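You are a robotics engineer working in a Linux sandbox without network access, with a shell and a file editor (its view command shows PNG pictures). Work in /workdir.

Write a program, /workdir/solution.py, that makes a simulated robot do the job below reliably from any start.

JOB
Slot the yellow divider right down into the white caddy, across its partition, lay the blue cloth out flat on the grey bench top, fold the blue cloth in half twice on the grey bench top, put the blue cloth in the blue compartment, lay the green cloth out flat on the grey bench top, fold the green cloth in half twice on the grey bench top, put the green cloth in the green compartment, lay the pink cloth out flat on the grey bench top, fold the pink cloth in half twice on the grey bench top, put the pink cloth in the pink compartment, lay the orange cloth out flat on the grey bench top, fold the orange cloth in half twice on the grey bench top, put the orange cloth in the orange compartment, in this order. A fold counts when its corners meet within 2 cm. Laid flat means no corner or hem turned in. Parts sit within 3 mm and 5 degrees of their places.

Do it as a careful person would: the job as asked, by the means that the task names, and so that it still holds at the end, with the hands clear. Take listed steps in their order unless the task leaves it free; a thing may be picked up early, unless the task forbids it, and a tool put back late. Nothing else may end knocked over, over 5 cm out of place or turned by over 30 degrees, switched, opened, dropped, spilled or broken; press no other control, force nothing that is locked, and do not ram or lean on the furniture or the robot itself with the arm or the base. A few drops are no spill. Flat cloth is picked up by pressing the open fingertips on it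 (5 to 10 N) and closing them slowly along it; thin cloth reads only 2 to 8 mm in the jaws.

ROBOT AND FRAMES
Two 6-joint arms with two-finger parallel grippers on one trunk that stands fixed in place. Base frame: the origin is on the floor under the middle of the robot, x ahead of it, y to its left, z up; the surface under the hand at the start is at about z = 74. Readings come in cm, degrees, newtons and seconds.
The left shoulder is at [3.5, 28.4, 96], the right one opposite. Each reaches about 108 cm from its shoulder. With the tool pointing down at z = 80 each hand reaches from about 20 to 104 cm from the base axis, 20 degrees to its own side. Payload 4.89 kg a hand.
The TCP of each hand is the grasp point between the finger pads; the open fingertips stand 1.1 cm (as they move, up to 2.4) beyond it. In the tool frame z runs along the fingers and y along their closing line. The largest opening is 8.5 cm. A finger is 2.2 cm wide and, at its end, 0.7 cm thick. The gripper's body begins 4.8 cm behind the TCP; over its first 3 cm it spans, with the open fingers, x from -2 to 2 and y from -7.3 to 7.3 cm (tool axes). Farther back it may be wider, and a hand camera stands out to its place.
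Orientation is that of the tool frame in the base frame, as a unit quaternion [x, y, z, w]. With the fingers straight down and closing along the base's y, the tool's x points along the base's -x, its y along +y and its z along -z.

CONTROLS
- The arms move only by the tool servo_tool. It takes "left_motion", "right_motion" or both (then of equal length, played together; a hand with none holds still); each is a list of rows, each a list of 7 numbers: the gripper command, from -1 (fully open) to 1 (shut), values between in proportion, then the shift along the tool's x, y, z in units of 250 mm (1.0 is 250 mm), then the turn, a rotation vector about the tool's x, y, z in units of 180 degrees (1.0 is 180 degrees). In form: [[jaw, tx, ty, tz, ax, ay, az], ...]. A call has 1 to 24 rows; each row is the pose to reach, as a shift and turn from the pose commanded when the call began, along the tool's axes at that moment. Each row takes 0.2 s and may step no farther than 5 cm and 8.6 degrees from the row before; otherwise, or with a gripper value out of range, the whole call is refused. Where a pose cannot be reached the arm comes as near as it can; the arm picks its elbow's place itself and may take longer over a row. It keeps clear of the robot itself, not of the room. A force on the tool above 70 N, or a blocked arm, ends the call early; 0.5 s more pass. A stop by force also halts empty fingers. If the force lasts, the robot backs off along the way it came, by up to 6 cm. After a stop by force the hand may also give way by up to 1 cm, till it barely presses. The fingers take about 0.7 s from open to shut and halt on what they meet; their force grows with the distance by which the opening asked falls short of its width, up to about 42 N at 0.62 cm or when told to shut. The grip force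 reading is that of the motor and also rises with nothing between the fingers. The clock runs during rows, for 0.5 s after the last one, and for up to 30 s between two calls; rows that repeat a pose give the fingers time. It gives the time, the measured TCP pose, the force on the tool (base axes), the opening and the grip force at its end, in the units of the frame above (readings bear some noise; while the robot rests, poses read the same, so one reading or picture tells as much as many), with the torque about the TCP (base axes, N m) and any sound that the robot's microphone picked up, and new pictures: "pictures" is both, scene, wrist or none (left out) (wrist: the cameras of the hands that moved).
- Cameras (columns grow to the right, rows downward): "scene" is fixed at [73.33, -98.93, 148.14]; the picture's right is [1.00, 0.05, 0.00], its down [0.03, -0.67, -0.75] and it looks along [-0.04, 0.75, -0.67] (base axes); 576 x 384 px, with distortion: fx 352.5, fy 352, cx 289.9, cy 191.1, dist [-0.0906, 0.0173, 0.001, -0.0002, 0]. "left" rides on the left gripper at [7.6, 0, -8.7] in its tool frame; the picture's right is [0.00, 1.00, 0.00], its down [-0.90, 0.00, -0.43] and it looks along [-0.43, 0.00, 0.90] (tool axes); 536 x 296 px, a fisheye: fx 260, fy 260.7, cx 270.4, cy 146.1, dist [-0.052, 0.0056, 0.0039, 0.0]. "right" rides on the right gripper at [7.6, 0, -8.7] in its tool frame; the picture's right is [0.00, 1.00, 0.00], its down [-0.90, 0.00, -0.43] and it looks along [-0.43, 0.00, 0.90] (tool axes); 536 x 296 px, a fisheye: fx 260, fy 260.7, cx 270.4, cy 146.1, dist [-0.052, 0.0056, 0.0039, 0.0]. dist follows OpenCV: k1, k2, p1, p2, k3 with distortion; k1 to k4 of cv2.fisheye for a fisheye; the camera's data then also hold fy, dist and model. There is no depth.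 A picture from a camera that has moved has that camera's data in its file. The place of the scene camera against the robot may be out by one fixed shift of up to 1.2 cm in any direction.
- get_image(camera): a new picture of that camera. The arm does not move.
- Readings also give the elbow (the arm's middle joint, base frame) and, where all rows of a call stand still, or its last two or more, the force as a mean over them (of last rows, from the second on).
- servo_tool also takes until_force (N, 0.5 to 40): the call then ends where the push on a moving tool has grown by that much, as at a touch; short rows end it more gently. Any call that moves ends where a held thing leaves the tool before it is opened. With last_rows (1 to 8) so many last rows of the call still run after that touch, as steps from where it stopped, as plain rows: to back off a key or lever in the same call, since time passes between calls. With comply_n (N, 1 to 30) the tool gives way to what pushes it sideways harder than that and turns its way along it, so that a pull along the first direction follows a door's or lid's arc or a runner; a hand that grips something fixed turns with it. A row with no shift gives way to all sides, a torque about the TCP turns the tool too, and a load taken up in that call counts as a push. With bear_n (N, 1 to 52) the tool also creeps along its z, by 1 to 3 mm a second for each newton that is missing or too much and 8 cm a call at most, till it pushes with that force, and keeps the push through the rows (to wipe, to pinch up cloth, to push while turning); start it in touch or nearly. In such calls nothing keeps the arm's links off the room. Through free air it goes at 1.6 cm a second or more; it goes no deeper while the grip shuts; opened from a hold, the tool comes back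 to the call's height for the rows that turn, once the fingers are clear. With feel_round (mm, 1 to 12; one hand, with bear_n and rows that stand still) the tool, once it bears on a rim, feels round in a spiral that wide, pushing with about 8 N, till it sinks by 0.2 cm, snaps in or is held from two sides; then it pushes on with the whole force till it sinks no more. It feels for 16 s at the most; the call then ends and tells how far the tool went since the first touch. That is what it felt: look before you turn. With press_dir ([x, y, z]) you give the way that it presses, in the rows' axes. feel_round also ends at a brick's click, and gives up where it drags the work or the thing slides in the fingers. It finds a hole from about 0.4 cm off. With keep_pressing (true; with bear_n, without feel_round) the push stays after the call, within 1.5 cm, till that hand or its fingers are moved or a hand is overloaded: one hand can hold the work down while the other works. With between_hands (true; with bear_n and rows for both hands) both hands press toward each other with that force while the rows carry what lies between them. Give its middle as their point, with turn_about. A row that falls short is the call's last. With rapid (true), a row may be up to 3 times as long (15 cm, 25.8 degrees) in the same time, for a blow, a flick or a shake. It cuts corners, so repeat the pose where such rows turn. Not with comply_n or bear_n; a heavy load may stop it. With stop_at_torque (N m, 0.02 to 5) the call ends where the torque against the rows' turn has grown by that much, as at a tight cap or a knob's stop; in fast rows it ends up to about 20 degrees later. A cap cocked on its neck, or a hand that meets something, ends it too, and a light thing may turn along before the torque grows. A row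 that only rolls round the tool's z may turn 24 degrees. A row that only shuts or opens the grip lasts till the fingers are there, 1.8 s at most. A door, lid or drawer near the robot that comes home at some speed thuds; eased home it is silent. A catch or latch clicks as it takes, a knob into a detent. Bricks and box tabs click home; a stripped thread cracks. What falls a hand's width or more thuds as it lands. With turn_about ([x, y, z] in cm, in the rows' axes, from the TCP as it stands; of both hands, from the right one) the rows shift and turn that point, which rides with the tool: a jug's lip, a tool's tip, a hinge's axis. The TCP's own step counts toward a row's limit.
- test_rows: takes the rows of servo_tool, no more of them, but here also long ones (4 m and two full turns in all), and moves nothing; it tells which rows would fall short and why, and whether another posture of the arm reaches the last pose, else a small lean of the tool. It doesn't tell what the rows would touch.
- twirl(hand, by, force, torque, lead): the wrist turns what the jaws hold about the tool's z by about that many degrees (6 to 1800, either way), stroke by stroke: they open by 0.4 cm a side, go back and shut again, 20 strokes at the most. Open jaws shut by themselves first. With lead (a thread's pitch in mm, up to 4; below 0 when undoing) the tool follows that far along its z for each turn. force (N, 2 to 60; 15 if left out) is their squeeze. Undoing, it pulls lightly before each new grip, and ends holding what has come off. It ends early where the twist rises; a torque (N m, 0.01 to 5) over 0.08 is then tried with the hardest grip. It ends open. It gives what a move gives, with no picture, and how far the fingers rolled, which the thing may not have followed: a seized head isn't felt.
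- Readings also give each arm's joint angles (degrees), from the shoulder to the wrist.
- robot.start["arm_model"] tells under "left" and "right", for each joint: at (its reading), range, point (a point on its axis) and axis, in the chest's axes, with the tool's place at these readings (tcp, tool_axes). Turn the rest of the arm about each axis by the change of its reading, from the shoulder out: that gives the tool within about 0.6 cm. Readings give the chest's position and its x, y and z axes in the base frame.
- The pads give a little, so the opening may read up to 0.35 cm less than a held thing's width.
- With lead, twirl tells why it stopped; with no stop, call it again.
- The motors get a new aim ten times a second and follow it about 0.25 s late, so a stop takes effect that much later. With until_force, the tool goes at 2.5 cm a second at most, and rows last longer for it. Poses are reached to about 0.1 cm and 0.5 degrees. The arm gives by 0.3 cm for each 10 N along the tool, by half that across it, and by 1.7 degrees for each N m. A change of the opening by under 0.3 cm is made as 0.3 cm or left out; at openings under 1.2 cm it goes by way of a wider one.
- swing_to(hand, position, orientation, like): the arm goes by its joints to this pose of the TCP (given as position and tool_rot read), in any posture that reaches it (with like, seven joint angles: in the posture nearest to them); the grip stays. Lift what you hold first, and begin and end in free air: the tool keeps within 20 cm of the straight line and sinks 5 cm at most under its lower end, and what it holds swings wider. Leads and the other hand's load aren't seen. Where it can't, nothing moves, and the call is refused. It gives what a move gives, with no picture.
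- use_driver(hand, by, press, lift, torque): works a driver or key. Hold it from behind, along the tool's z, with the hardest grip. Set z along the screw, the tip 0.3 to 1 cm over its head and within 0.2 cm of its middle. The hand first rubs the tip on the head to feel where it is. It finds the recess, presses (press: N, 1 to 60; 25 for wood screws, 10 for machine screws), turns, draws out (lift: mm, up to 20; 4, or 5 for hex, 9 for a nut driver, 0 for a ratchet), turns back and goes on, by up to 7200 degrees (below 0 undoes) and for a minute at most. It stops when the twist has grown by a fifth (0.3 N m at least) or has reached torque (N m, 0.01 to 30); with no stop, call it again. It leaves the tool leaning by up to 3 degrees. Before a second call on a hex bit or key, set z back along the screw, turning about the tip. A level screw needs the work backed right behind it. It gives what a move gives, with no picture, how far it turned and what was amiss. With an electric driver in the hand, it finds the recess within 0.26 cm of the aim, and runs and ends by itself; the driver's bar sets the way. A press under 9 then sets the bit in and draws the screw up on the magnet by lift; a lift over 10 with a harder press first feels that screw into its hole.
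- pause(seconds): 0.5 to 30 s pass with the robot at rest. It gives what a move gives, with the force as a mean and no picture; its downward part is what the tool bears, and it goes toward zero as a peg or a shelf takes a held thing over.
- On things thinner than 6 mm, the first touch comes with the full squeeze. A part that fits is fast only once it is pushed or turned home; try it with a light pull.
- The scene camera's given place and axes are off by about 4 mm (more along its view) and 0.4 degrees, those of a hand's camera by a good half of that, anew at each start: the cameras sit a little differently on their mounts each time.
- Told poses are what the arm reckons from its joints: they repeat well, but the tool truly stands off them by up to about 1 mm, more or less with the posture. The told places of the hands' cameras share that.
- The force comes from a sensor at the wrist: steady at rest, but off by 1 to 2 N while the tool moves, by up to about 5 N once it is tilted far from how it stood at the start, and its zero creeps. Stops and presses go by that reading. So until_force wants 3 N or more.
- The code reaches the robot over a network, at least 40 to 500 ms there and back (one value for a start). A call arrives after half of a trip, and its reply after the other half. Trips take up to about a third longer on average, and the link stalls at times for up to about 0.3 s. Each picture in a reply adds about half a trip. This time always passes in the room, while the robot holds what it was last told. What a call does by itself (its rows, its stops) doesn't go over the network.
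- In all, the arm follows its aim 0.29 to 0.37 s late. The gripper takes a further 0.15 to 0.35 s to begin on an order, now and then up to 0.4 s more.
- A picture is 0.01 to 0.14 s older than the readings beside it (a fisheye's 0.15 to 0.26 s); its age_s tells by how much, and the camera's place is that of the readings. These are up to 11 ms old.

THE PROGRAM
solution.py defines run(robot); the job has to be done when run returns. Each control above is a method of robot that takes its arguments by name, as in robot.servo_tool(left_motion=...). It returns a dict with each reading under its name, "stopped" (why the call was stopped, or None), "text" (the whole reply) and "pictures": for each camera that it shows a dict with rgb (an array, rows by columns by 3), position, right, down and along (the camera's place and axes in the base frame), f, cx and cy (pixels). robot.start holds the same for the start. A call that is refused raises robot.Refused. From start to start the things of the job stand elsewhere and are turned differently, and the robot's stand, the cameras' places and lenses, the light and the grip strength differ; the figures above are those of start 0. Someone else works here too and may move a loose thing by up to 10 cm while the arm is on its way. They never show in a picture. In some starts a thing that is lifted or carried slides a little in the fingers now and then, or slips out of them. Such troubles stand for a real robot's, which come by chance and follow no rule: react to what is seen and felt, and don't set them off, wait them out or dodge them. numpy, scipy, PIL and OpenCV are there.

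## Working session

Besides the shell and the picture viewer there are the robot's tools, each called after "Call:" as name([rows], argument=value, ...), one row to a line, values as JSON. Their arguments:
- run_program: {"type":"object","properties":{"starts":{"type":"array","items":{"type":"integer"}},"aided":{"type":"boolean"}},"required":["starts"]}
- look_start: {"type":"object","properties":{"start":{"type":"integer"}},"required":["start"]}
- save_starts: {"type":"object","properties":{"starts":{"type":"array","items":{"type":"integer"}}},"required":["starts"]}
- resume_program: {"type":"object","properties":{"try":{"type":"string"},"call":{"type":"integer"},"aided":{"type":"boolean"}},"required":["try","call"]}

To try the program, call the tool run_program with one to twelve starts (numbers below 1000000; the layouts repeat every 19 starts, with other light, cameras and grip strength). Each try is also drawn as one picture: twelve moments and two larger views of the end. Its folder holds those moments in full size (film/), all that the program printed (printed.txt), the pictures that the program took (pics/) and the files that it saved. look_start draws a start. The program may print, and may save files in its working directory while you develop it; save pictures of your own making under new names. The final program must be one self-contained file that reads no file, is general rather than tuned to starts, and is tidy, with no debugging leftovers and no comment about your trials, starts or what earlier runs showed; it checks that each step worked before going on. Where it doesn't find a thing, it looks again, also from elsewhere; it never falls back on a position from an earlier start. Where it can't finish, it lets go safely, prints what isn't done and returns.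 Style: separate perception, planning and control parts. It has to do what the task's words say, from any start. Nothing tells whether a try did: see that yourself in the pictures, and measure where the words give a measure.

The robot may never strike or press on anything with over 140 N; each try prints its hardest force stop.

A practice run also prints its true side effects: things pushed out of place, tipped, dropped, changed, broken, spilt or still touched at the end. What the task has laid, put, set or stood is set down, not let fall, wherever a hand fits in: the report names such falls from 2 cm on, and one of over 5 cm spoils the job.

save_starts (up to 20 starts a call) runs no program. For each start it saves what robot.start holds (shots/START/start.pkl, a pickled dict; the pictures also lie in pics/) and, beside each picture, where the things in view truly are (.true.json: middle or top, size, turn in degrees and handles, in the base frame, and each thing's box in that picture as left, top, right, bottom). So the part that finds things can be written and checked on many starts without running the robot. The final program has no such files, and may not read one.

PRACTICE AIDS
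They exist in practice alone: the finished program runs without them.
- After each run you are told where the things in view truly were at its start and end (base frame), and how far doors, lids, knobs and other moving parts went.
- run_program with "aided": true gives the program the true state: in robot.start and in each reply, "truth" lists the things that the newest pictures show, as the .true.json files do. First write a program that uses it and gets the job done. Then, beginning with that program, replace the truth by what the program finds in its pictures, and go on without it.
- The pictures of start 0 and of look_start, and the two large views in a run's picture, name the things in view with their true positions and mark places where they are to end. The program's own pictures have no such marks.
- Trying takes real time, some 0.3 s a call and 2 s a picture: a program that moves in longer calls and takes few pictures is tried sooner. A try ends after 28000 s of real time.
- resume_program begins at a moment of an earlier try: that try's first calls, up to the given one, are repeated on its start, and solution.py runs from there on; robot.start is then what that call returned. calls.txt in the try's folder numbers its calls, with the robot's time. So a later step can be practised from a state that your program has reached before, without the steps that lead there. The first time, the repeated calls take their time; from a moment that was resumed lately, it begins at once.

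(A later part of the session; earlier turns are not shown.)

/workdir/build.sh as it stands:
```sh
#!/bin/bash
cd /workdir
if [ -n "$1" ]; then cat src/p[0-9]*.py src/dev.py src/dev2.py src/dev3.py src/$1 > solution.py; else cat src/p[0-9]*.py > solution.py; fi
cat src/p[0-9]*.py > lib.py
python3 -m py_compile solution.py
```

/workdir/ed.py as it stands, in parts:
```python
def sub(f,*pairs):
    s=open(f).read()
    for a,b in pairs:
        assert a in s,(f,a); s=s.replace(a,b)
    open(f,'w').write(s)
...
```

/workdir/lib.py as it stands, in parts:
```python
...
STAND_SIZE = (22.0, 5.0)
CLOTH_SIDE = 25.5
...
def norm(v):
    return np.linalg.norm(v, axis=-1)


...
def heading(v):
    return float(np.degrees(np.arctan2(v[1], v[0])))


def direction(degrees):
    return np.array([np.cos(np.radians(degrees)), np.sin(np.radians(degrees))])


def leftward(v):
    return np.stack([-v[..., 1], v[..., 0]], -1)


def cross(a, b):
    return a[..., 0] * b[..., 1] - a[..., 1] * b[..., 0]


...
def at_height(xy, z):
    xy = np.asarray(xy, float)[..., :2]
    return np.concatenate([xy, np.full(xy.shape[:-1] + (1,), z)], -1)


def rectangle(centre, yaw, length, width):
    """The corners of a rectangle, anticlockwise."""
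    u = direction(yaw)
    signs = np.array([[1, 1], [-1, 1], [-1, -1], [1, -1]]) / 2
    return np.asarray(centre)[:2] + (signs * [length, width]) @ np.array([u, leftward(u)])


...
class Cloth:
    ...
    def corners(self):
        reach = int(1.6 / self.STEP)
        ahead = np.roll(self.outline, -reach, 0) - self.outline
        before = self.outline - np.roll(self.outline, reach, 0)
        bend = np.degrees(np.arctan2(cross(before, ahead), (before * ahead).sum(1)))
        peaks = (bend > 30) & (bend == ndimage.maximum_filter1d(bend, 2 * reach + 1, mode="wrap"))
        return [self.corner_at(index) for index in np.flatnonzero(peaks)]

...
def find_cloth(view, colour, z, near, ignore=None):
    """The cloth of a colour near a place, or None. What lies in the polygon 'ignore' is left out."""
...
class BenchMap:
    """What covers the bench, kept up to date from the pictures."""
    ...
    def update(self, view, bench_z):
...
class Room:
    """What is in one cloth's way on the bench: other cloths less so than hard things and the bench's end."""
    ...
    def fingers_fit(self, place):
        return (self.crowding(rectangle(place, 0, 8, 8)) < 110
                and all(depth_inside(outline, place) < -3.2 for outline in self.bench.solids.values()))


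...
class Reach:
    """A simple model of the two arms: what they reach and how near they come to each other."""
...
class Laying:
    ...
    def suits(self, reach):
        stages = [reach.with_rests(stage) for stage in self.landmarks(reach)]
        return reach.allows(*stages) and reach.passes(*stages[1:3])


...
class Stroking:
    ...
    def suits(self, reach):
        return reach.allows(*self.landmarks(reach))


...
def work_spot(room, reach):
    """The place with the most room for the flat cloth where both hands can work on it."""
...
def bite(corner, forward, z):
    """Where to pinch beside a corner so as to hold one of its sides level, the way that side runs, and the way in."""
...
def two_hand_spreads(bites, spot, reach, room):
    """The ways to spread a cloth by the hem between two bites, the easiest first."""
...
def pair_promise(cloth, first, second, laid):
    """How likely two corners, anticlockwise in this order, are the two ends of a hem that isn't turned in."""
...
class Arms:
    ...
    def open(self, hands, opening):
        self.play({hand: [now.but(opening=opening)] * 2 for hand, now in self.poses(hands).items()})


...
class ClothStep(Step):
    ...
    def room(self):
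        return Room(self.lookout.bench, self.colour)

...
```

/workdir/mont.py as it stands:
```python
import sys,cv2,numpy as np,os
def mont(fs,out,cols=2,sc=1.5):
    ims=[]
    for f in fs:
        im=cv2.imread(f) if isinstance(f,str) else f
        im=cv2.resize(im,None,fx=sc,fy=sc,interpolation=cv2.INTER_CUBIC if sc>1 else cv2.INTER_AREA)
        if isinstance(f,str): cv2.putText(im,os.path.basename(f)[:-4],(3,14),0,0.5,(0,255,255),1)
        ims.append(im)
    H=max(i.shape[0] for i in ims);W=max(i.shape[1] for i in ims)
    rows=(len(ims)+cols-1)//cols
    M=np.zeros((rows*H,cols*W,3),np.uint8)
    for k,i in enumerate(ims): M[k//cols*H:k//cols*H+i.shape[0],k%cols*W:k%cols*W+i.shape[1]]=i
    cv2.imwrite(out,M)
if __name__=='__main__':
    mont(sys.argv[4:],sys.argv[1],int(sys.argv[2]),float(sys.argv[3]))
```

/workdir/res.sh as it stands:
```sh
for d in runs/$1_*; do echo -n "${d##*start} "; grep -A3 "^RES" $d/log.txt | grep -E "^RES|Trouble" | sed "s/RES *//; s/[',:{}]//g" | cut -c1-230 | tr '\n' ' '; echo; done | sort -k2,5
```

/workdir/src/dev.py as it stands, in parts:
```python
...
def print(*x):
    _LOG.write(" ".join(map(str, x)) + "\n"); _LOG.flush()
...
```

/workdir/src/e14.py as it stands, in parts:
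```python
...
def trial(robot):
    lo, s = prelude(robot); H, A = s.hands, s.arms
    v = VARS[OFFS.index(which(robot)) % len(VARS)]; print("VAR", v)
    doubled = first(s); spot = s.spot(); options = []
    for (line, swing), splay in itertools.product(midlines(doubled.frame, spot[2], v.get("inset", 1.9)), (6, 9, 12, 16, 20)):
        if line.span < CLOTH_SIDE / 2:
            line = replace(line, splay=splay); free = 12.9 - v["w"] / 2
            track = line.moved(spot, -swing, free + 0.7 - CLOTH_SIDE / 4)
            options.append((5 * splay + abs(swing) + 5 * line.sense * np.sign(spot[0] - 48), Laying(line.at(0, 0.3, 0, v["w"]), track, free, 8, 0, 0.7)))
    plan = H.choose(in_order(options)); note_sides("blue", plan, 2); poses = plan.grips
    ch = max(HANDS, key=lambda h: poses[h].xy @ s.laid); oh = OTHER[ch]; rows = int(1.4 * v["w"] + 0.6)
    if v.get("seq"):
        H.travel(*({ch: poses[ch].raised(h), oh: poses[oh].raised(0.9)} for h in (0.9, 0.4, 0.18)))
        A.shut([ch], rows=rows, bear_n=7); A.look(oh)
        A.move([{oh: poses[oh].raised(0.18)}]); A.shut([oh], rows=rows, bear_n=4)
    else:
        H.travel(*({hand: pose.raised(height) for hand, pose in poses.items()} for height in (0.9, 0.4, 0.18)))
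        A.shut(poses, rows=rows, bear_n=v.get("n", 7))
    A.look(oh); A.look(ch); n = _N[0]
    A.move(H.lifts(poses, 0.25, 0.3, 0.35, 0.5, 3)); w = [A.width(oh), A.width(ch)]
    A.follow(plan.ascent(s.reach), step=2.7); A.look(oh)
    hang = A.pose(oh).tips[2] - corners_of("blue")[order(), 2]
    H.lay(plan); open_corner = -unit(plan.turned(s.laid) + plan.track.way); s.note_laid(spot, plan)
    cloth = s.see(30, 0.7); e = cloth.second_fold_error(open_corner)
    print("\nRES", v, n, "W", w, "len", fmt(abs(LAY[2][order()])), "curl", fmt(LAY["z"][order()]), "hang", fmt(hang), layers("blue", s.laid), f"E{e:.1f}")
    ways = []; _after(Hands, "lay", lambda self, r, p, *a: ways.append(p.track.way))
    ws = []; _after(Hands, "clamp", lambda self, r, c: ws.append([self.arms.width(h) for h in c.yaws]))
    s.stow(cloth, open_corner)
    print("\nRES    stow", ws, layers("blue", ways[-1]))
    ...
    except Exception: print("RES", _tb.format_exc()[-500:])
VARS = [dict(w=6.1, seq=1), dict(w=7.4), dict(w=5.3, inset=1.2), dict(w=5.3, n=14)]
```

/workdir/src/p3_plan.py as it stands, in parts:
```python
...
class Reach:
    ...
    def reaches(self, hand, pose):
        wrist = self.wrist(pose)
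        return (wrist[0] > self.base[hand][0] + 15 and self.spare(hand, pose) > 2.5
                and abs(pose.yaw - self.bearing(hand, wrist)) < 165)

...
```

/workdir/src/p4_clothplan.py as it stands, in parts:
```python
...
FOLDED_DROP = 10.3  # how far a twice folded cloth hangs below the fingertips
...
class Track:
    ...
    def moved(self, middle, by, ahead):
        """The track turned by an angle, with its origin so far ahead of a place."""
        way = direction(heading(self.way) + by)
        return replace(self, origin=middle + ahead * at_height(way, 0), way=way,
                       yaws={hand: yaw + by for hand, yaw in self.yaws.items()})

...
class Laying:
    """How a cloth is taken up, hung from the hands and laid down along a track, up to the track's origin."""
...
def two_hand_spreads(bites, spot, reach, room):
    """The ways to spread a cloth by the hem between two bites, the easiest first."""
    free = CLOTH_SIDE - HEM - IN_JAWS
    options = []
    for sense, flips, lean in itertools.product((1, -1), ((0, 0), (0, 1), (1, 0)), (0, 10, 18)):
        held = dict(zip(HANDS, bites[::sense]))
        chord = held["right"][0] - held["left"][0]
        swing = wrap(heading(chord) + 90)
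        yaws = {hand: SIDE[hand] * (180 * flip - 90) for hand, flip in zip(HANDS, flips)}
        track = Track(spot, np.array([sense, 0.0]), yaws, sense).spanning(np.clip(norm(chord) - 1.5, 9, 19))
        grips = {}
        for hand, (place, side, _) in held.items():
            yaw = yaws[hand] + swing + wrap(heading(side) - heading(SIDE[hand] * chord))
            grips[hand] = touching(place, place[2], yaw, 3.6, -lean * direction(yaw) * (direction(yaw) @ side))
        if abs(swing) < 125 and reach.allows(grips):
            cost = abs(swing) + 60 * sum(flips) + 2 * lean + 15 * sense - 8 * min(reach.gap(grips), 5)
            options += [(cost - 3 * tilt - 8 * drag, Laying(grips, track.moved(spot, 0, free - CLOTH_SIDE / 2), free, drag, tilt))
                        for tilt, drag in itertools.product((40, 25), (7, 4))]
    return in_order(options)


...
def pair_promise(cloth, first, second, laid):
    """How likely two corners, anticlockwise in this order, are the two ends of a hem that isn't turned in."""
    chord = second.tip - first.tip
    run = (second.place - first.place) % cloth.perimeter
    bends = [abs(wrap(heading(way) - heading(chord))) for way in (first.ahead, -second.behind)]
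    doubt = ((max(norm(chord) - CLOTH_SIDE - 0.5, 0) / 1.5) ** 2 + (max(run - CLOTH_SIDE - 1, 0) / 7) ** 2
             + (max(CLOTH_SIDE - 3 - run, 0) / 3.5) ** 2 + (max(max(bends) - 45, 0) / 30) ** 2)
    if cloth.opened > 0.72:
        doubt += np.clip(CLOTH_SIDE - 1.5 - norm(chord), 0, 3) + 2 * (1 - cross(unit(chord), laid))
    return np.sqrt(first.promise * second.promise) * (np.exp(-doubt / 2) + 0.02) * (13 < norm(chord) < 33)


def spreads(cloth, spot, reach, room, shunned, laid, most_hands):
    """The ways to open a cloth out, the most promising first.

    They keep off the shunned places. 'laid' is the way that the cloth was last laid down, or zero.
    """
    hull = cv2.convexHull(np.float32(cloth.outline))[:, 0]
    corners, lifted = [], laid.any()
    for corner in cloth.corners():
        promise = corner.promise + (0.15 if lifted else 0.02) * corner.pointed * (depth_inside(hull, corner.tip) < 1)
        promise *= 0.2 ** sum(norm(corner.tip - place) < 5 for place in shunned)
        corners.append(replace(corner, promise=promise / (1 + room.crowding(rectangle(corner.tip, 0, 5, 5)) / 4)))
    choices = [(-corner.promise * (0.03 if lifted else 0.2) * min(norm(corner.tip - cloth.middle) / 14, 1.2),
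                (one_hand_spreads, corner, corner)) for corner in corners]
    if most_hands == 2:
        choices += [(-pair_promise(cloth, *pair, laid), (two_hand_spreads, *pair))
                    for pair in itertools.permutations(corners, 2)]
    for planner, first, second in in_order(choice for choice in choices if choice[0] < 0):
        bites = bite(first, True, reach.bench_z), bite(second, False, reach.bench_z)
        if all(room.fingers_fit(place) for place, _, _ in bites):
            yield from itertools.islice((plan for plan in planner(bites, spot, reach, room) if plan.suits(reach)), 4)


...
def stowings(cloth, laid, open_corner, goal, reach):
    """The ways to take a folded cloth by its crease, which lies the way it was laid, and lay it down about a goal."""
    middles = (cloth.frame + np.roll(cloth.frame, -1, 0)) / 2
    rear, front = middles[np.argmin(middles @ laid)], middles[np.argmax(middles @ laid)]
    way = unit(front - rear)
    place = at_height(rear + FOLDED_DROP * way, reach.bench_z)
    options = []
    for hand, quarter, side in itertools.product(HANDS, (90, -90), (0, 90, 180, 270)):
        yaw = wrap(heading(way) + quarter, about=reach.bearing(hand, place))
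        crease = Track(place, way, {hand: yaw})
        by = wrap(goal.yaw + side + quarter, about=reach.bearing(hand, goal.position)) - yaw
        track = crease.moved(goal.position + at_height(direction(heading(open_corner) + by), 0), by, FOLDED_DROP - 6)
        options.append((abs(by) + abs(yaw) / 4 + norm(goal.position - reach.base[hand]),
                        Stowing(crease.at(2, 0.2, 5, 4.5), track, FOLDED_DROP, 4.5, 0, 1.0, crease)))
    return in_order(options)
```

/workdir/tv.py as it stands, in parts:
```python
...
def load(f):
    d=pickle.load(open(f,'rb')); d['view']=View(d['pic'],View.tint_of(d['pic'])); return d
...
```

```bash
cd /workdir && cat tv.py; cat mock.py | head -90; cat sheet.py
```

```text
import sys,pickle,glob,numpy as np,cv2
from lib import *
from mont import mont
def load(f):
    d=pickle.load(open(f,'rb')); d['view']=View(d['pic'],View.tint_of(d['pic'])); return d
def draw(top,sc=1):
    im=np.clip(top.rgb[::-1,::-1,::-1]*190,0,255).astype(np.uint8).copy()
    im=cv2.resize(im,None,fx=sc,fy=sc,interpolation=cv2.INTER_CUBIC); n=top.rgb.shape[0]
    px=lambda p:(int((n-1-(p[1]-top.origin[1])/top.cell)*sc),int((n-1-(p[0]-top.origin[0])/top.cell)*sc))
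    return im,px
def tile(f,cl,half=20,cell=0.125,z=74.5):
    d=load(f); t=d['truth'][cl+' cloth']
    top=TopView(d['view'],z,t['centre'],half,cell); im,px=draw(top)
    for k,c in enumerate(t['own_corners']):
        cv2.circle(im,px(c),3,(0,255,255),1); cv2.putText(im,f"{k}:{c[2]-74:.1f}",px(c),0,0.4,(0,255,255),1)
    cv2.putText(im,f[5:-4],(2,10),0,0.4,(255,255,255),1)
    return im
CAD=lambda t: rectangle(t['white cloth caddy']['centre'],0,35,35) if 'white cloth caddy' in t else None
def ctile(f,cl,half=16,cell=0.12,d=None,label=None):
    d=d or load(f); t=d['truth'][cl+' cloth']
    c=find_cloth(d['view'],cl,74.15,t['centre'],CAD(d['truth']))
    top=TopView(d['view'],74.15,c.middle if c else t['centre'],half,cell); im,px=draw(top)
    for k,p in enumerate(t['own_corners']):
        cv2.circle(im,px(p),4,(0,255,255) if p[2]<74.9 else (255,255,0),1)
    if c:
        for p in c.outline[::3]: cv2.circle(im,px(p),0,(0,0,0),1)
        for k in c.corners():
            if k.promise>0.03:
                for w in (k.ahead,k.behind): cv2.line(im,px(k.tip),px(k.tip+2.5*w),(0,0,255),1)
                cv2.putText(im,f"{k.promise*100:.0f}",px(k.tip),0,0.45,(0,0,200),1)
    cv2.putText(im,label or f[5:-4]+('' if c and c.whole else ' CUT'),(2,10),0,0.4,(0,0,0),1)
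    return im
"""Kinematic stand-in for the robot: runs solution.py to catch coding slips."""
import sys,os,pickle,copy,runpy,numpy as np,cv2
from scipy.spatial.transform import Rotation as R
S=int(sys.argv[1]); start=pickle.load(open(f'/workdir/shots/{S}/start.pkl','rb'))
OFF=np.array([(0,0),(0,5),(-5,0),(-15,0),(-10,0),(-5,0),(0,10),(5,0),(0,5),(-10,5),(0,0),(0,-5),(-10,0),(5,5),(5,5),(-5,0),(-10,5),(-10,-5),(5,-10)][S])
os.makedirs('/tmp/mock',exist_ok=True); os.chdir('/tmp/mock'); sys.path.insert(0,'/workdir'); import solution as L
rng=np.random.default_rng(S)
COL=dict(blue=(70,105,185),green=(75,150,95),pink=(205,125,155),orange=(200,105,55),yellow=(200,150,30))
cad=np.array([64,-42])+OFF; W={'div':L.Placed(np.r_[cad+[0,21],77.2],0.)}
cl={c:L.rectangle(np.array(p)+OFF,a,19,11) for c,p,a in(('blue',(55,20),80),('green',(76,32),30),('pink',(86,10),70),('orange',(87,-11),100))}
def render(pic):
    v=L.View.__new__(L.View); v.data=pic; v.place(np.zeros(6)); im=np.full((pic['rgb'].shape[0]*3,pic['rgb'].shape[1]*3,3),60,np.uint8)
    def poly(P,c,hull=False):
        Q=np.vstack([np.linspace(a,b,40) for a,b in zip(P,np.roll(P,-1,0))]); cv2.fillPoly(im,[np.round((v.project(Q)*3+1)*8).astype(np.int32)],c,cv2.LINE_8,3)
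    poly(L.at_height(L.rectangle(np.array([78,0])+OFF,0,70,140),74),(180,180,180))
    for c,m in L.LABELS.items():
        poly(L.at_height(L.rectangle(cad+m,0,13,13),74.45),COL[c]); poly(L.at_height(L.rectangle(cad+m,0,1.5,7),74.45),(200,200,200))
    poly(L.at_height(L.rectangle(cad+[0,21],0,22,5),74.5),(50,50,50))
    for c,P in cl.items(): poly(L.at_height(P,74.2),COL[c])
    B=W['div'].to_base(L.BOX_CORNERS*L.DIVIDER_SIZE)
    for f in((0,1,5,4),(2,3,7,6),(1,3,7,5)): poly(B[list(f)],COL['yellow'])
    return cv2.resize(im,None,fx=1/3,fy=1/3,interpolation=cv2.INTER_AREA)
class Robot:
    class Refused(Exception): pass
    def __init__(s):
        s.shut={}; s.r=dict(start); s.start=start; s.Rm={h:R.from_quat(start[h+'_tool_rot']).as_matrix() for h in L.HANDS}
        start['truth']=[dict(name='white cloth caddy',centre=[*cad,76],yaw=0)]
        for p in start['pictures'].values(): p['rgb']=render(p)
    def servo_tool(s,**k):
        r=dict(s.r); r['stopped']=None; r['pictures']={}; n=set()
        for h in L.HANDS:
            if h+'_motion' not in k: continue
            rows=np.array(k[h+'_motion']); n.add(len(rows)); assert 1<=len(rows)<=24 and len(n)==1 and abs(rows[:,0]).max()<=1
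            p0,R0=np.array(r[h+'_position']),s.Rm[h]; pp,Rp=p0,R0; j=list(r[h+'_joint angles'])
            for row in rows:
                p=p0+R0@row[1:4]*25; Rn=R0@R.from_rotvec(row[4:]*np.pi).as_matrix(); rv=R.from_matrix(Rp.T@Rn).as_rotvec(degrees=True)
                assert np.linalg.norm(p-pp)<=5 and (np.linalg.norm(rv)<=8.6 or np.linalg.norm(rv[:2])<1e-3 and abs(rv[2])<24),(p-pp,rv)
                assert not(row[0]<1 and s.shut.get(h) and p[2]>83 and 'force' not in str(s.r.get('stopped')) and s.shut[h]=='pinch'),'opened in the air'
                s.shut[h]=row[0]==1 and ('pinch' if 'bear_n' in k and rows[0,0]<1 else s.shut.get(h) or 1)
                j[-1]+=L.SIDE[h]*L.wrap(L.heading(Rn[:,0])-L.heading(Rp[:,0])); pp,Rp=p,Rn
            s.Rm[h]=Rp; r[h+'_position']=pp.round(2).tolist(); r[h+'_tool_rot']=R.from_matrix(Rp).as_quat().tolist(); r[h+'_joint angles']=j
            r[h+'_gripper_width']=max((1-rows[-1,0])*4.25,0.4)
        r['clock']=round(r['clock']+0.2*len(rows)+0.9,1)
        if k.get('until_force') in (4,8.5): r['right_position'][2]+=1; r['stopped']='force'
        if k.get('until_force')==3 and len(k)==3: r['stopped']='force'
        s.r=r; return r
    def test_rows(s,**k): assert all(len(v)<=24 for v in k.values()); return dict(text='ok',stopped=None)
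    def pause(s,seconds): return s.r
    def get_image(s,camera):
        p=dict(start['pictures'][camera])
        if camera!='scene':
            M=s.Rm[camera]; p.update(position=s.r[camera+'_position']+M@[7.6,0,-8.7],right=M@[0,1,0],down=M@[-.903,0,-.43],along=M@[-.43,0,.903])
        p['rgb']=render(p); return dict(pictures={camera:p},truth=[dict(name=c+' cloth',centre=[*P.mean(0),74.2],own_corners=L.at_height(P,74.1).round(1).tolist(),lies_open=1,top_z=75) for c,P in cl.items()])
def hook(name,f):
    o=getattr(L.Hands,name)
    def w(self,*a,**k): r=o(self,*a,**k); f(*a); return r
    setattr(L.Hands,name,w)
BAD=0.25*(len(sys.argv)>2)
def put(p,back,l,w,c=None):
    t=p.track; m=np.mean([g.xy for g in p.grips.values()],0); c=max(cl,key=lambda c:L.depth_inside(cl[c],m))
    cl[c]=L.rectangle(t.origin[:2]-back*t.way,L.heading(t.way),l,w); W['c']=c
    if BAD and c=='green' and 'p' not in W: W['p']=1; cl['pink']=L.rectangle(np.array([66,-3])+OFF,20,22,12)
def laid(p,*a):
    if isinstance(p,L.Stowing): put(p,p.free-6,12.7+4*(rng.random()<BAD),12.7)
    elif p.free<12: put(p,p.free-5.7,12.7+3*(rng.random()<BAD),25.3 if p.track.span>15 else 12.7)
    else: put(p,p.free-12.7,*([rng.choice([25.3,22.7]),25.3] if len(p.grips)==2 else [24,14]))
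hook('lay',laid)
hook('slot',lambda *a:W.update(div=L.Placed(np.r_[cad,77.0],0.)))
def stroked(t,*a):
    if 'c' in W and 540<abs(L.area(cl[W['c']])) and rng.random()<0.5: cl[W['c']]=L.rectangle(cl[W['c']].mean(0),0,25.3,25.3)
hook('stroke',stroked)
rb=Robot(); L.run(rb); print('clock',rb.r['clock'])
import sys,ast
from tv import *
run=sys.argv[1]; cols=int(sys.argv[2]) if len(sys.argv)>2 else 9; only=sys.argv[3].split(',') if len(sys.argv)>3 else None; T=[]
quiet=len(sys.argv)>4
for d in sorted(glob.glob(f'runs/{run}' if 'start' in run else f'runs/{run}_*')):
    if not quiet: print('\n==',d[5:],end='')
    L=open(d+'/log.txt').read().split('\n'); plans={}; [plans.setdefault(int(l.split()[1]),[]).extend(ast.literal_eval(l.split(' ',2)[2].split('|')[0])) for l in L if l.startswith('PLAN')]
    for l in L:
        if l.startswith('  #') or not l: continue
        if l.startswith('PLAN'): l='>'+l.split('|')[1]
        if not quiet: print(('\n' if l.startswith(('SEE','VAR')) else '')+' '.join(l.replace(',','').split()).replace('[ ','[').replace('SEE ',''),end=' ')
        if l.startswith('SEE'):
            _,n,cl,th=l.split()[:4]; n=int(n); th=float(th)
            if only and str(th) not in only and cl not in only: continue
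            f=f'{d}/v{n:04d}.pkl'; x=load(f); t=x['truth'].get(cl+' cloth')
            c=find_cloth(x['view'],cl,74+th,t['centre'] if t else x['view'].position,CAD(x['truth']) if th<1 else None)
            half=20 if th<.3 else 15 if th<.6 else 10
            top=TopView(x['view'],74+th,c.middle if c else x['view'].position,half,half/110); im,px=draw(top)
            for k,p in enumerate(t['own_corners'] if t else []): cv2.circle(im,px(p),3,(0,255,255) if p[2]<74.9 else (255,255,0),1)
            if c and th<.3:
                for k in c.corners():
                    if k.promise>0.05: cv2.putText(im,f"{k.promise*100:.0f}",px(k.tip),0,0.4,(0,0,200),1)
            for h,a,b,yaw,_ in plans.get(n,[]): cv2.polylines(im,[np.array([px(q) for q in rectangle((a,b),yaw,2.2,4)])],True,(255,255,255))
            cv2.putText(im,f"{d.split('start')[1]}#{n}",(2,11),0,0.45,(0,0,255),1); T.append(im)
if T: mont(T,'v/a.png',cols,1)
```

```bash
cd /workdir && cat > pl.py <<'EOF'
import sys
from tv import *
def state(d,n):
    L=int(d.split('start')[1])%19; start=pickle.load(open(f'shots/{L}/start.pkl','rb')); reach=Reach(start); reach.bench_z=73.92
    b=BenchMap(); x=load(f'runs/{d}/v{n:04d}.pkl'); cad=np.array(x['truth']['white cloth caddy']['centre'])
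    b.solids['caddy']=rectangle(cad,0,36,36); b.solids['stand']=rectangle(cad+[0,21,0],0,*STAND_SIZE)
    for f in sorted(glob.glob(f'runs/{d}/v*.pkl')):
        if int(f[-8:-4])<=n:
            y=load(f)
            if 'look_down' in y['who']: b.update(y['view'],73.92)
    return reach,b,x
if __name__=='__main__':
    d,n,cl=sys.argv[1],int(sys.argv[2]),sys.argv[3]
    reach,b,x=state(d,n); room=Room(b,cl); spot=work_spot(room,reach); print('spot',spot)
    c=find_cloth(x['view'],cl,74.1,x['truth'][cl+' cloth']['centre'],b.solids['caddy'])
    K=c.corners(); print([(k.tip.round(1).tolist(),round(k.promise,2)) for k in K]); print(x['truth'][cl+' cloth']['own_corners'])
    for p,(a,e) in sorted(((pair_promise(c,a,e,np.zeros(2)),(a,e)) for a,e in itertools.permutations(K,2)),key=lambda t:-t[0])[:4]:
        bs=bite(a,True,73.92),bite(e,False,73.92); P=two_hand_spreads(bs,spot,reach,room)
        print(round(p,3),a.tip.round(1),e.tip.round(1),[room.fingers_fit(q[0]) for q in bs],len(P),[(round(heading(q.track.way)),q.tilt,q.drag,[round(g.lean) for g in q.grips.values()]) for q in P if q.suits(reach)][:12])
EOF
python3 pl.py 024_start193 20 blue; python3 pl.py 024_start207 16 blue; python3 pl.py 024_start190 16 blue 2>&1 | tail -7
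```

```text
spot [45.5   2.   73.92]
[([30.2, 11.2], 0.68), ([44.6, 10.6], 0.01), ([49.8, 14.8], 0.89), ([47.4, 25.4], 0.03), ([40.6, 27.8], 0.0), ([37.2, 27.2], 0.01)]
[[44.8, 21.9, 74.1], [37.1, 24.3, 74.1], [30.1, 11.2, 74.3], [50.0, 14.9, 74.1]]
0.758 [30.2 11.2] [49.8 14.8] [True, True] 24 [(180, 25, 7, [18, 18]), (180, 25, 7, [10, 10]), (180, 25, 4, [18, 18]), (180, 25, 4, [10, 10])]
0.131 [47.4 25.4] [30.2 11.2] [True, True] 12 [(0, 40, 7, [0, 0]), (0, 40, 7, [-18, 18]), (0, 40, 4, [0, 0]), (0, 40, 4, [-18, 18]), (0, 25, 7, [0, 0]), (0, 25, 7, [-18, 18]), (0, 25, 4, [0, 0]), (0, 25, 4, [-18, 18])]
0.084 [30.2 11.2] [47.4 25.4] [True, True] 20 [(180, 25, 7, [10, 10]), (180, 25, 7, [0, 0]), (180, 25, 7, [18, 18]), (180, 25, 4, [10, 10]), (180, 25, 4, [0, 0]), (180, 25, 4, [18, 18]), (180, 25, 7, [-18, 18]), (180, 25, 4, [-18, 18])]
0.084 [49.8 14.8] [30.2 11.2] [True, True] 12 [(180, 25, 7, [18, 18]), (180, 25, 4, [18, 18])]
spot [48.5  13.   73.92]
[([35.0, 6.1], 0.75), ([49.5, 5.5], 0.01), ([54.6, 9.7], 0.86), ([52.2, 20.3], 0.06), ([45.5, 22.7], 0.0), ([41.9, 22.0], 0.01)]
[[49.8, 16.9, 74.1], [42.1, 19.3, 74.1], [35.1, 6.2, 74.3], [55.0, 9.9, 74.1]]
0.779 [35.   6.1] [54.6  9.7] [True, True] 24 [(180, 25, 7, [10, 10]), (180, 25, 7, [18, 18]), (180, 25, 4, [10, 10]), (180, 25, 4, [18, 18])]
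0.198 [52.2 20.3] [35.   6.1] [True, True] 12 [(0, 40, 7, [-18, 18]), (0, 40, 4, [-18, 18]), (0, 25, 7, [-18, 18]), (0, 25, 4, [-18, 18])]
0.125 [35.   6.1] [52.2 20.3] [True, True] 20 [(180, 25, 7, [0, 0]), (180, 25, 7, [10, 10]), (180, 25, 7, [18, 18]), (180, 25, 4, [0, 0]), (180, 25, 4, [10, 10]), (180, 25, 4, [18, 18]), (180, 25, 7, [-18, 18]), (180, 25, 4, [-18, 18])]
0.077 [54.6  9.7] [41.9 22. ] [True, True] 16 [(180, 25, 7, [10, 10]), (180, 25, 7, [0, 0]), (180, 25, 7, [18, 18]), (180, 25, 4, [10, 10]), (180, 25, 4, [0, 0]), (180, 25, 4, [18, 18])]
spot [61.5   4.5  73.92]
[([45.4, 11.4], 0.79), ([58.8, 10.5], 0.01), ([64.9, 15.0], 0.87), ([62.4, 25.5], 0.05), ([55.8, 27.9], 0.0), ([52.4, 27.2], 0.01)]
[[59.8, 21.9, 74.1], [52.1, 24.3, 74.1], [45.1, 11.2, 74.3], [65.0, 14.9, 74.1]]
0.791 [45.4 11.4] [64.9 15. ] [True, True] 24 [(180, 40, 7, [18, 18]), (180, 40, 7, [10, 10]), (180, 40, 4, [18, 18]), (180, 40, 4, [10, 10]), (180, 25, 7, [18, 18]), (180, 25, 7, [10, 10]), (180, 25, 4, [18, 18]), (180, 25, 4, [10, 10])]
0.191 [62.4 25.5] [45.4 11.4] [True, True] 8 [(0, 25, 7, [-18, 18]), (0, 25, 4, [-18, 18])]
0.125 [45.4 11.4] [62.4 25.5] [True, True] 16 [(180, 40, 7, [10, 10]), (180, 40, 7, [18, 18]), (180, 40, 4, [10, 10]), (180, 40, 4, [18, 18]), (180, 25, 7, [10, 10]), (180, 25, 7, [18, 18]), (180, 25, 4, [10, 10]), (180, 40, 7, [-18, 18]), (180, 25, 4, [18, 18]), (180, 40, 4, [-18, 18]), (180, 25, 7, [-18, 18]), (180, 25, 4, [-18, 18])]
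0.095 [64.9 15. ] [45.4 11.4] [True, True] 4 []
```

```bash
cd /workdir && ./res.sh 024
```

```text
193 n); s.note_laid(spot plan) 
207 n); s.note_laid(spot plan) 
192 w 5.3 inset 1.2 54 W [0.47 0.43] len [12.3 12.7 12.7 12.5] curl [0.3 0.1 1.0 1.3] hang [9.8 10.5 10.2 9.9] MAX 1.5 long[0.2 -0.6 -1.3] lat[0.3 -0.3 0.1] z[0.6 0.2 0.1 0.1] E-0.4 stow [[0.37]] MAX 0.8 long[0.1 -0.6 -0.6] lat[0.3 0.0 0.3] z[1.2 1.0 0.7 0.5] 
197 w 5.3 inset 1.2 47 W [0.48 0.36] len [12.1 12.9 12.6 12.5] curl [0.4 0.1 0.9 1.6] hang [9.6 10.6 10.3 9.9] MAX 1.5 long[0.4 -0.5 -1.1] lat[0.6 0.2 0.6] z[0.9 0.1 0.2 0.2] E-0.4 stow [[0.44]] MAX 1.0 long[0.8 0.7 0.8] lat[0.5 -0.4 -0.5] z[1.5 0.8 0.6 0.6] 
199 w 5.3 n 14 47 W [0.52 0.44] len [12.1 13.0 12.8 12.8] curl [1.4 0.1 0.6 0.8] hang [9.6 10.3 10.4 10.3] MAX 1.0 long[0.5 0.1 -0.2] lat[0.3 -0.6 -0.1] z[1.3 0.3 0.1 0.1] E-0.2 stow [[0.32]] MAX 0.8 long[0.6 -0.1 0.1] lat[0.6 0.3 0.4] z[2.5 1.1 0.7 0.5] 
208 w 5.3 n 14 50 W [0.47 0.33] len [12.9 13.0 12.7 12.6] curl [0.9 0.8 0.1 0.4] hang [10.2 10.5 11.6 10.2] MAX 2.5 long[-0.2 -0.6 -2.5] lat[-0.1 -0.5 0.4] z[1.0 0.9 0.1 0.5] E-0.4 stow [[0.45]] MAX 2.1 long[-0.4 -0.2 -1.6] lat[-0.2 0.6 1.4] z[4.5 3.9 0.6 0.6] 
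190 w 6.1 seq 1 51 W [0.45 0.35] len [12.2 12.9 12.6 12.8] curl [0.4 0.1 0.9 1.5] hang [9.8 11.7 9.1 8.7] MAX 4.5 long[1.5 -1.7 -2.3] lat[-0.7 0.9 1.7] z[0.2 0.2 0.1 0.1] E3.1 stow [[0.32]] MAX 3.7 long[0.4 -1.7 -1.7] lat[-0.8 2.0 2.3] z[2.4 2.9 0.7 0.5] 
194 w 6.1 seq 1 50 W [0.4 0.48] len [12.5 13.0 12.5 12.4] curl [0.4 0.1 1.0 1.8] hang [9.6 11.7 9.8 9.2] MAX 3.4 long[1.2 -1.0 -1.9] lat[-0.3 0.0 1.2] z[0.9 0.1 0.1 0.3] E2.0 stow [[0.33]] MAX 2.4 long[1.3 -0.8 -1.0] lat[0.0 0.4 0.6] z[1.5 0.9 0.6 0.5] 
201 w 6.1 seq 1 53 W [0.48 0.44] len [11.9 12.8 12.6 12.9] curl [0.5 0.1 1.0 1.6] hang [9.4 11.4 10.1 9.8] MAX 2.5 long[1.5 -0.2 -0.7] lat[-0.5 -0.2 0.6] z[0.8 0.3 0.1 0.1] E1.3 stow [[0.48]] MAX 2.3 long[0.8 -0.5 -0.8] lat[-0.3 0.8 1.3] z[1.6 1.6 0.5 0.5] 
191 w 7.4 48 W [0.51 0.36] len [12.5 13.0 12.6 13.0] curl [0.7 0.1 1.0 1.2] hang [8.9 10.3 9.9 9.6] MAX 1.6 long[0.8 -0.1 -0.6] lat[0.4 0.8 1.2] z[1.4 1.0 0.2 0.4] E0.3 stow [[0.29]] MAX 1.4 long[1.1 0.8 0.9] lat[-0.0 1.1 0.9] z[1.9 2.3 1.0 0.9] 
196 w 7.4 48 W [0.44 0.36] len [12.7 13.0 12.5 12.5] curl [0.5 0.1 1.0 1.2] hang [10.1 11.6 9.1 8.8] MAX 4.5 long[1.0 -2.5 -2.9] lat[-0.6 0.1 1.6] z[1.2 1.0 0.1 0.5] E3.2 stow [[0.32]] MAX 2.6 long[1.0 -1.4 -1.4] lat[0.2 1.2 1.3] z[1.7 1.7 0.8 0.7] 
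203 w 7.4 48 W [0.49 0.35] len [12.0 12.9 12.7 12.5] curl [0.5 0.1 0.8 0.9] hang [9.7 11.6 9.7 9.0] MAX 5.0 long[1.8 -1.1 -2.5] lat[-0.8 0.8 1.8] z[0.8 0.1 0.1 0.5] E3.6 stow [[0.32]] MAX 1.4 long[1.4 -0.0 -0.0] lat[0.3 0.1 0.3] z[1.4 0.5 0.7 0.6] 
```

```bash
cd /workdir && cat ed.py && cat > /tmp/e.py <<'EOF'
from ed import *
sub('src/p4_clothplan.py',
("""            options += [(cost - 3 * tilt - 8 * drag, Laying(grips, track.moved(spot, 0, free - CLOTH_SIDE / 2), free, drag, tilt))
                        for tilt, drag in itertools.product((40, 25), (7, 4))]
""","""            options += [(cost - 3 * tilt - 8 * drag + 10 * shift,
                         Laying(grips, track.moved(spot + [shift, 0, 0], 0, free - CLOTH_SIDE / 2), free, drag, tilt))
                        for tilt, drag, shift in itertools.product((40, 25, 10), (7, 4), (0, 3))]
"""),
("""            yield from itertools.islice((plan for plan in planner(bites, spot, reach, room) if plan.suits(reach)), 4)
""","""            plans = (plan for plan in planner(bites, spot, reach, room) if plan.suits(reach))
            yield from itertools.compress(plans, (rank in (0, 1, 3, 6, 10, 15) for rank in range(16)))
"""),
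("doubt += np.clip(CLOTH_SIDE - 1.5 - norm(chord), 0, 3) + 2 *","doubt += 2 * np.clip(CLOTH_SIDE - 0.8 - norm(chord), 0, 2) + 2 *"),
("""        track = crease.moved(goal.position + at_height(direction(heading(open_corner) + by), 0), by, FOLDED_DROP - 6)
""","""        aside = leftward(direction(heading(way) + by)) * cross(way, open_corner)
        track = crease.moved(goal.position + at_height(aside, 0), by, FOLDED_DROP - 5.8)
"""))
sub('src/p3_plan.py',("wrist[0] > self.base[hand][0] + 15","wrist[0] > self.base[hand][0] + 16.5"))
sub('src/e14.py',("track, free, 8, 0, 0.7)))","track, free, 8, v.get('tilt', 0), 0.7)))"),
("VARS = [dict(w=6.1, seq=1), dict(w=7.4), dict(w=5.3, inset=1.2), dict(w=5.3, n=14)]",
 "VARS = [dict(w=5.3, inset=1.2, n=12, tilt=25), dict(w=4.6, inset=1.2, tilt=25), dict(w=4.4, inset=1.2, n=12), dict(w=5.3, inset=1.2, n=12)]"))
EOF
PYTHONPATH=. python3 /tmp/e.py && grep -n "open_corner" src/p4_clothplan.py
```

```text
def sub(f,*pairs):
    s=open(f).read()
    for a,b in pairs:
        assert a in s,(f,a); s=s.replace(a,b)
    open(f,'w').write(s)
def between(f,a,b,new):
    s=open(f).read(); i=s.index(a); j=s.index(b,i) if b else len(s); open(f,'w').write(s[:i]+new+s[j:])
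316:def stowings(cloth, laid, open_corner, goal, reach):
327:        aside = leftward(direction(heading(way) + by)) * cross(way, open_corner)
```

```bash
cd /workdir && sed -i 's/by, FOLDED_DROP - 5.8)/by, FOLDED_DROP - 6)/' src/p4_clothplan.py && ./build.sh e14.py && for l in 3 17 18; do python3 mock.py $l; grep -E "RES|VAR" /tmp/mock/log.txt | cut -c1-150; done; python3 pl.py 024_start193 20 blue | cut -c1-300 | sed -n 4p
```

```text
clock 135.8
VAR {'w': 5.3, 'inset': 1.2, 'n': 12}
RES {'w': 5.3, 'inset': 1.2, 'n': 12} 47 W [0.4, 0.4] len [12.6 12.7 12.6 12.6] curl [0.1 0.1 0.1 0.1] hang [12.8 12.8 12.8 12.8] MAX 18.0 long[-12.7 
RES    stow [[0.4]] MAX 18.0 long[-12.7 -12.7 0.0] lat[0.0 12.7 12.7] z[0.1 0.1 0.1 0.1]
clock 140.7
VAR {'w': 4.4, 'inset': 1.2, 'n': 12}
RES {'w': 4.4, 'inset': 1.2, 'n': 12} 47 W [0.4, 0.4] len [12.7 12.6 12.7 12.6] curl [0.1 0.1 0.1 0.1] hang [13.2 13.2 13.2 13.2] MAX 18.0 long[-12.7 
RES    stow [[0.4]] MAX 18.0 long[-12.7 -12.7 -0.0] lat[-0.0 12.7 12.7] z[0.1 0.1 0.1 0.1]
clock 155.3
VAR {'w': 5.3, 'inset': 1.2, 'n': 12}
RES {'w': 5.3, 'inset': 1.2, 'n': 12} 55 W [0.4, 0.4] len [12.6 12.6 12.6 12.6] curl [0.1 0.1 0.1 0.1] hang [12.8 12.8 12.8 12.8] MAX 18.0 long[12.7 1
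RES    stow [[0.4]] MAX 18.0 long[12.7 12.7 -0.0] lat[0.0 12.7 12.7] z[0.1 0.1 0.1 0.1]
0.758 [30.2 11.2] [49.8 14.8] [True, True] 72 [(180, 25, 7, [18, 18]), (180, 25, 7, [10, 10]), (180, 25, 4, [18, 18]), (180, 25, 4, [10, 10]), (180, 25, 7, [18, 18]), (180, 25, 7, [10, 10]), (180, 10, 7, [18, 18]), (180, 10, 7, [10, 10]), (180, 25, 4, [18, 18]), (180, 25, 4, [10, 10]), (180, 10, 4, 
```

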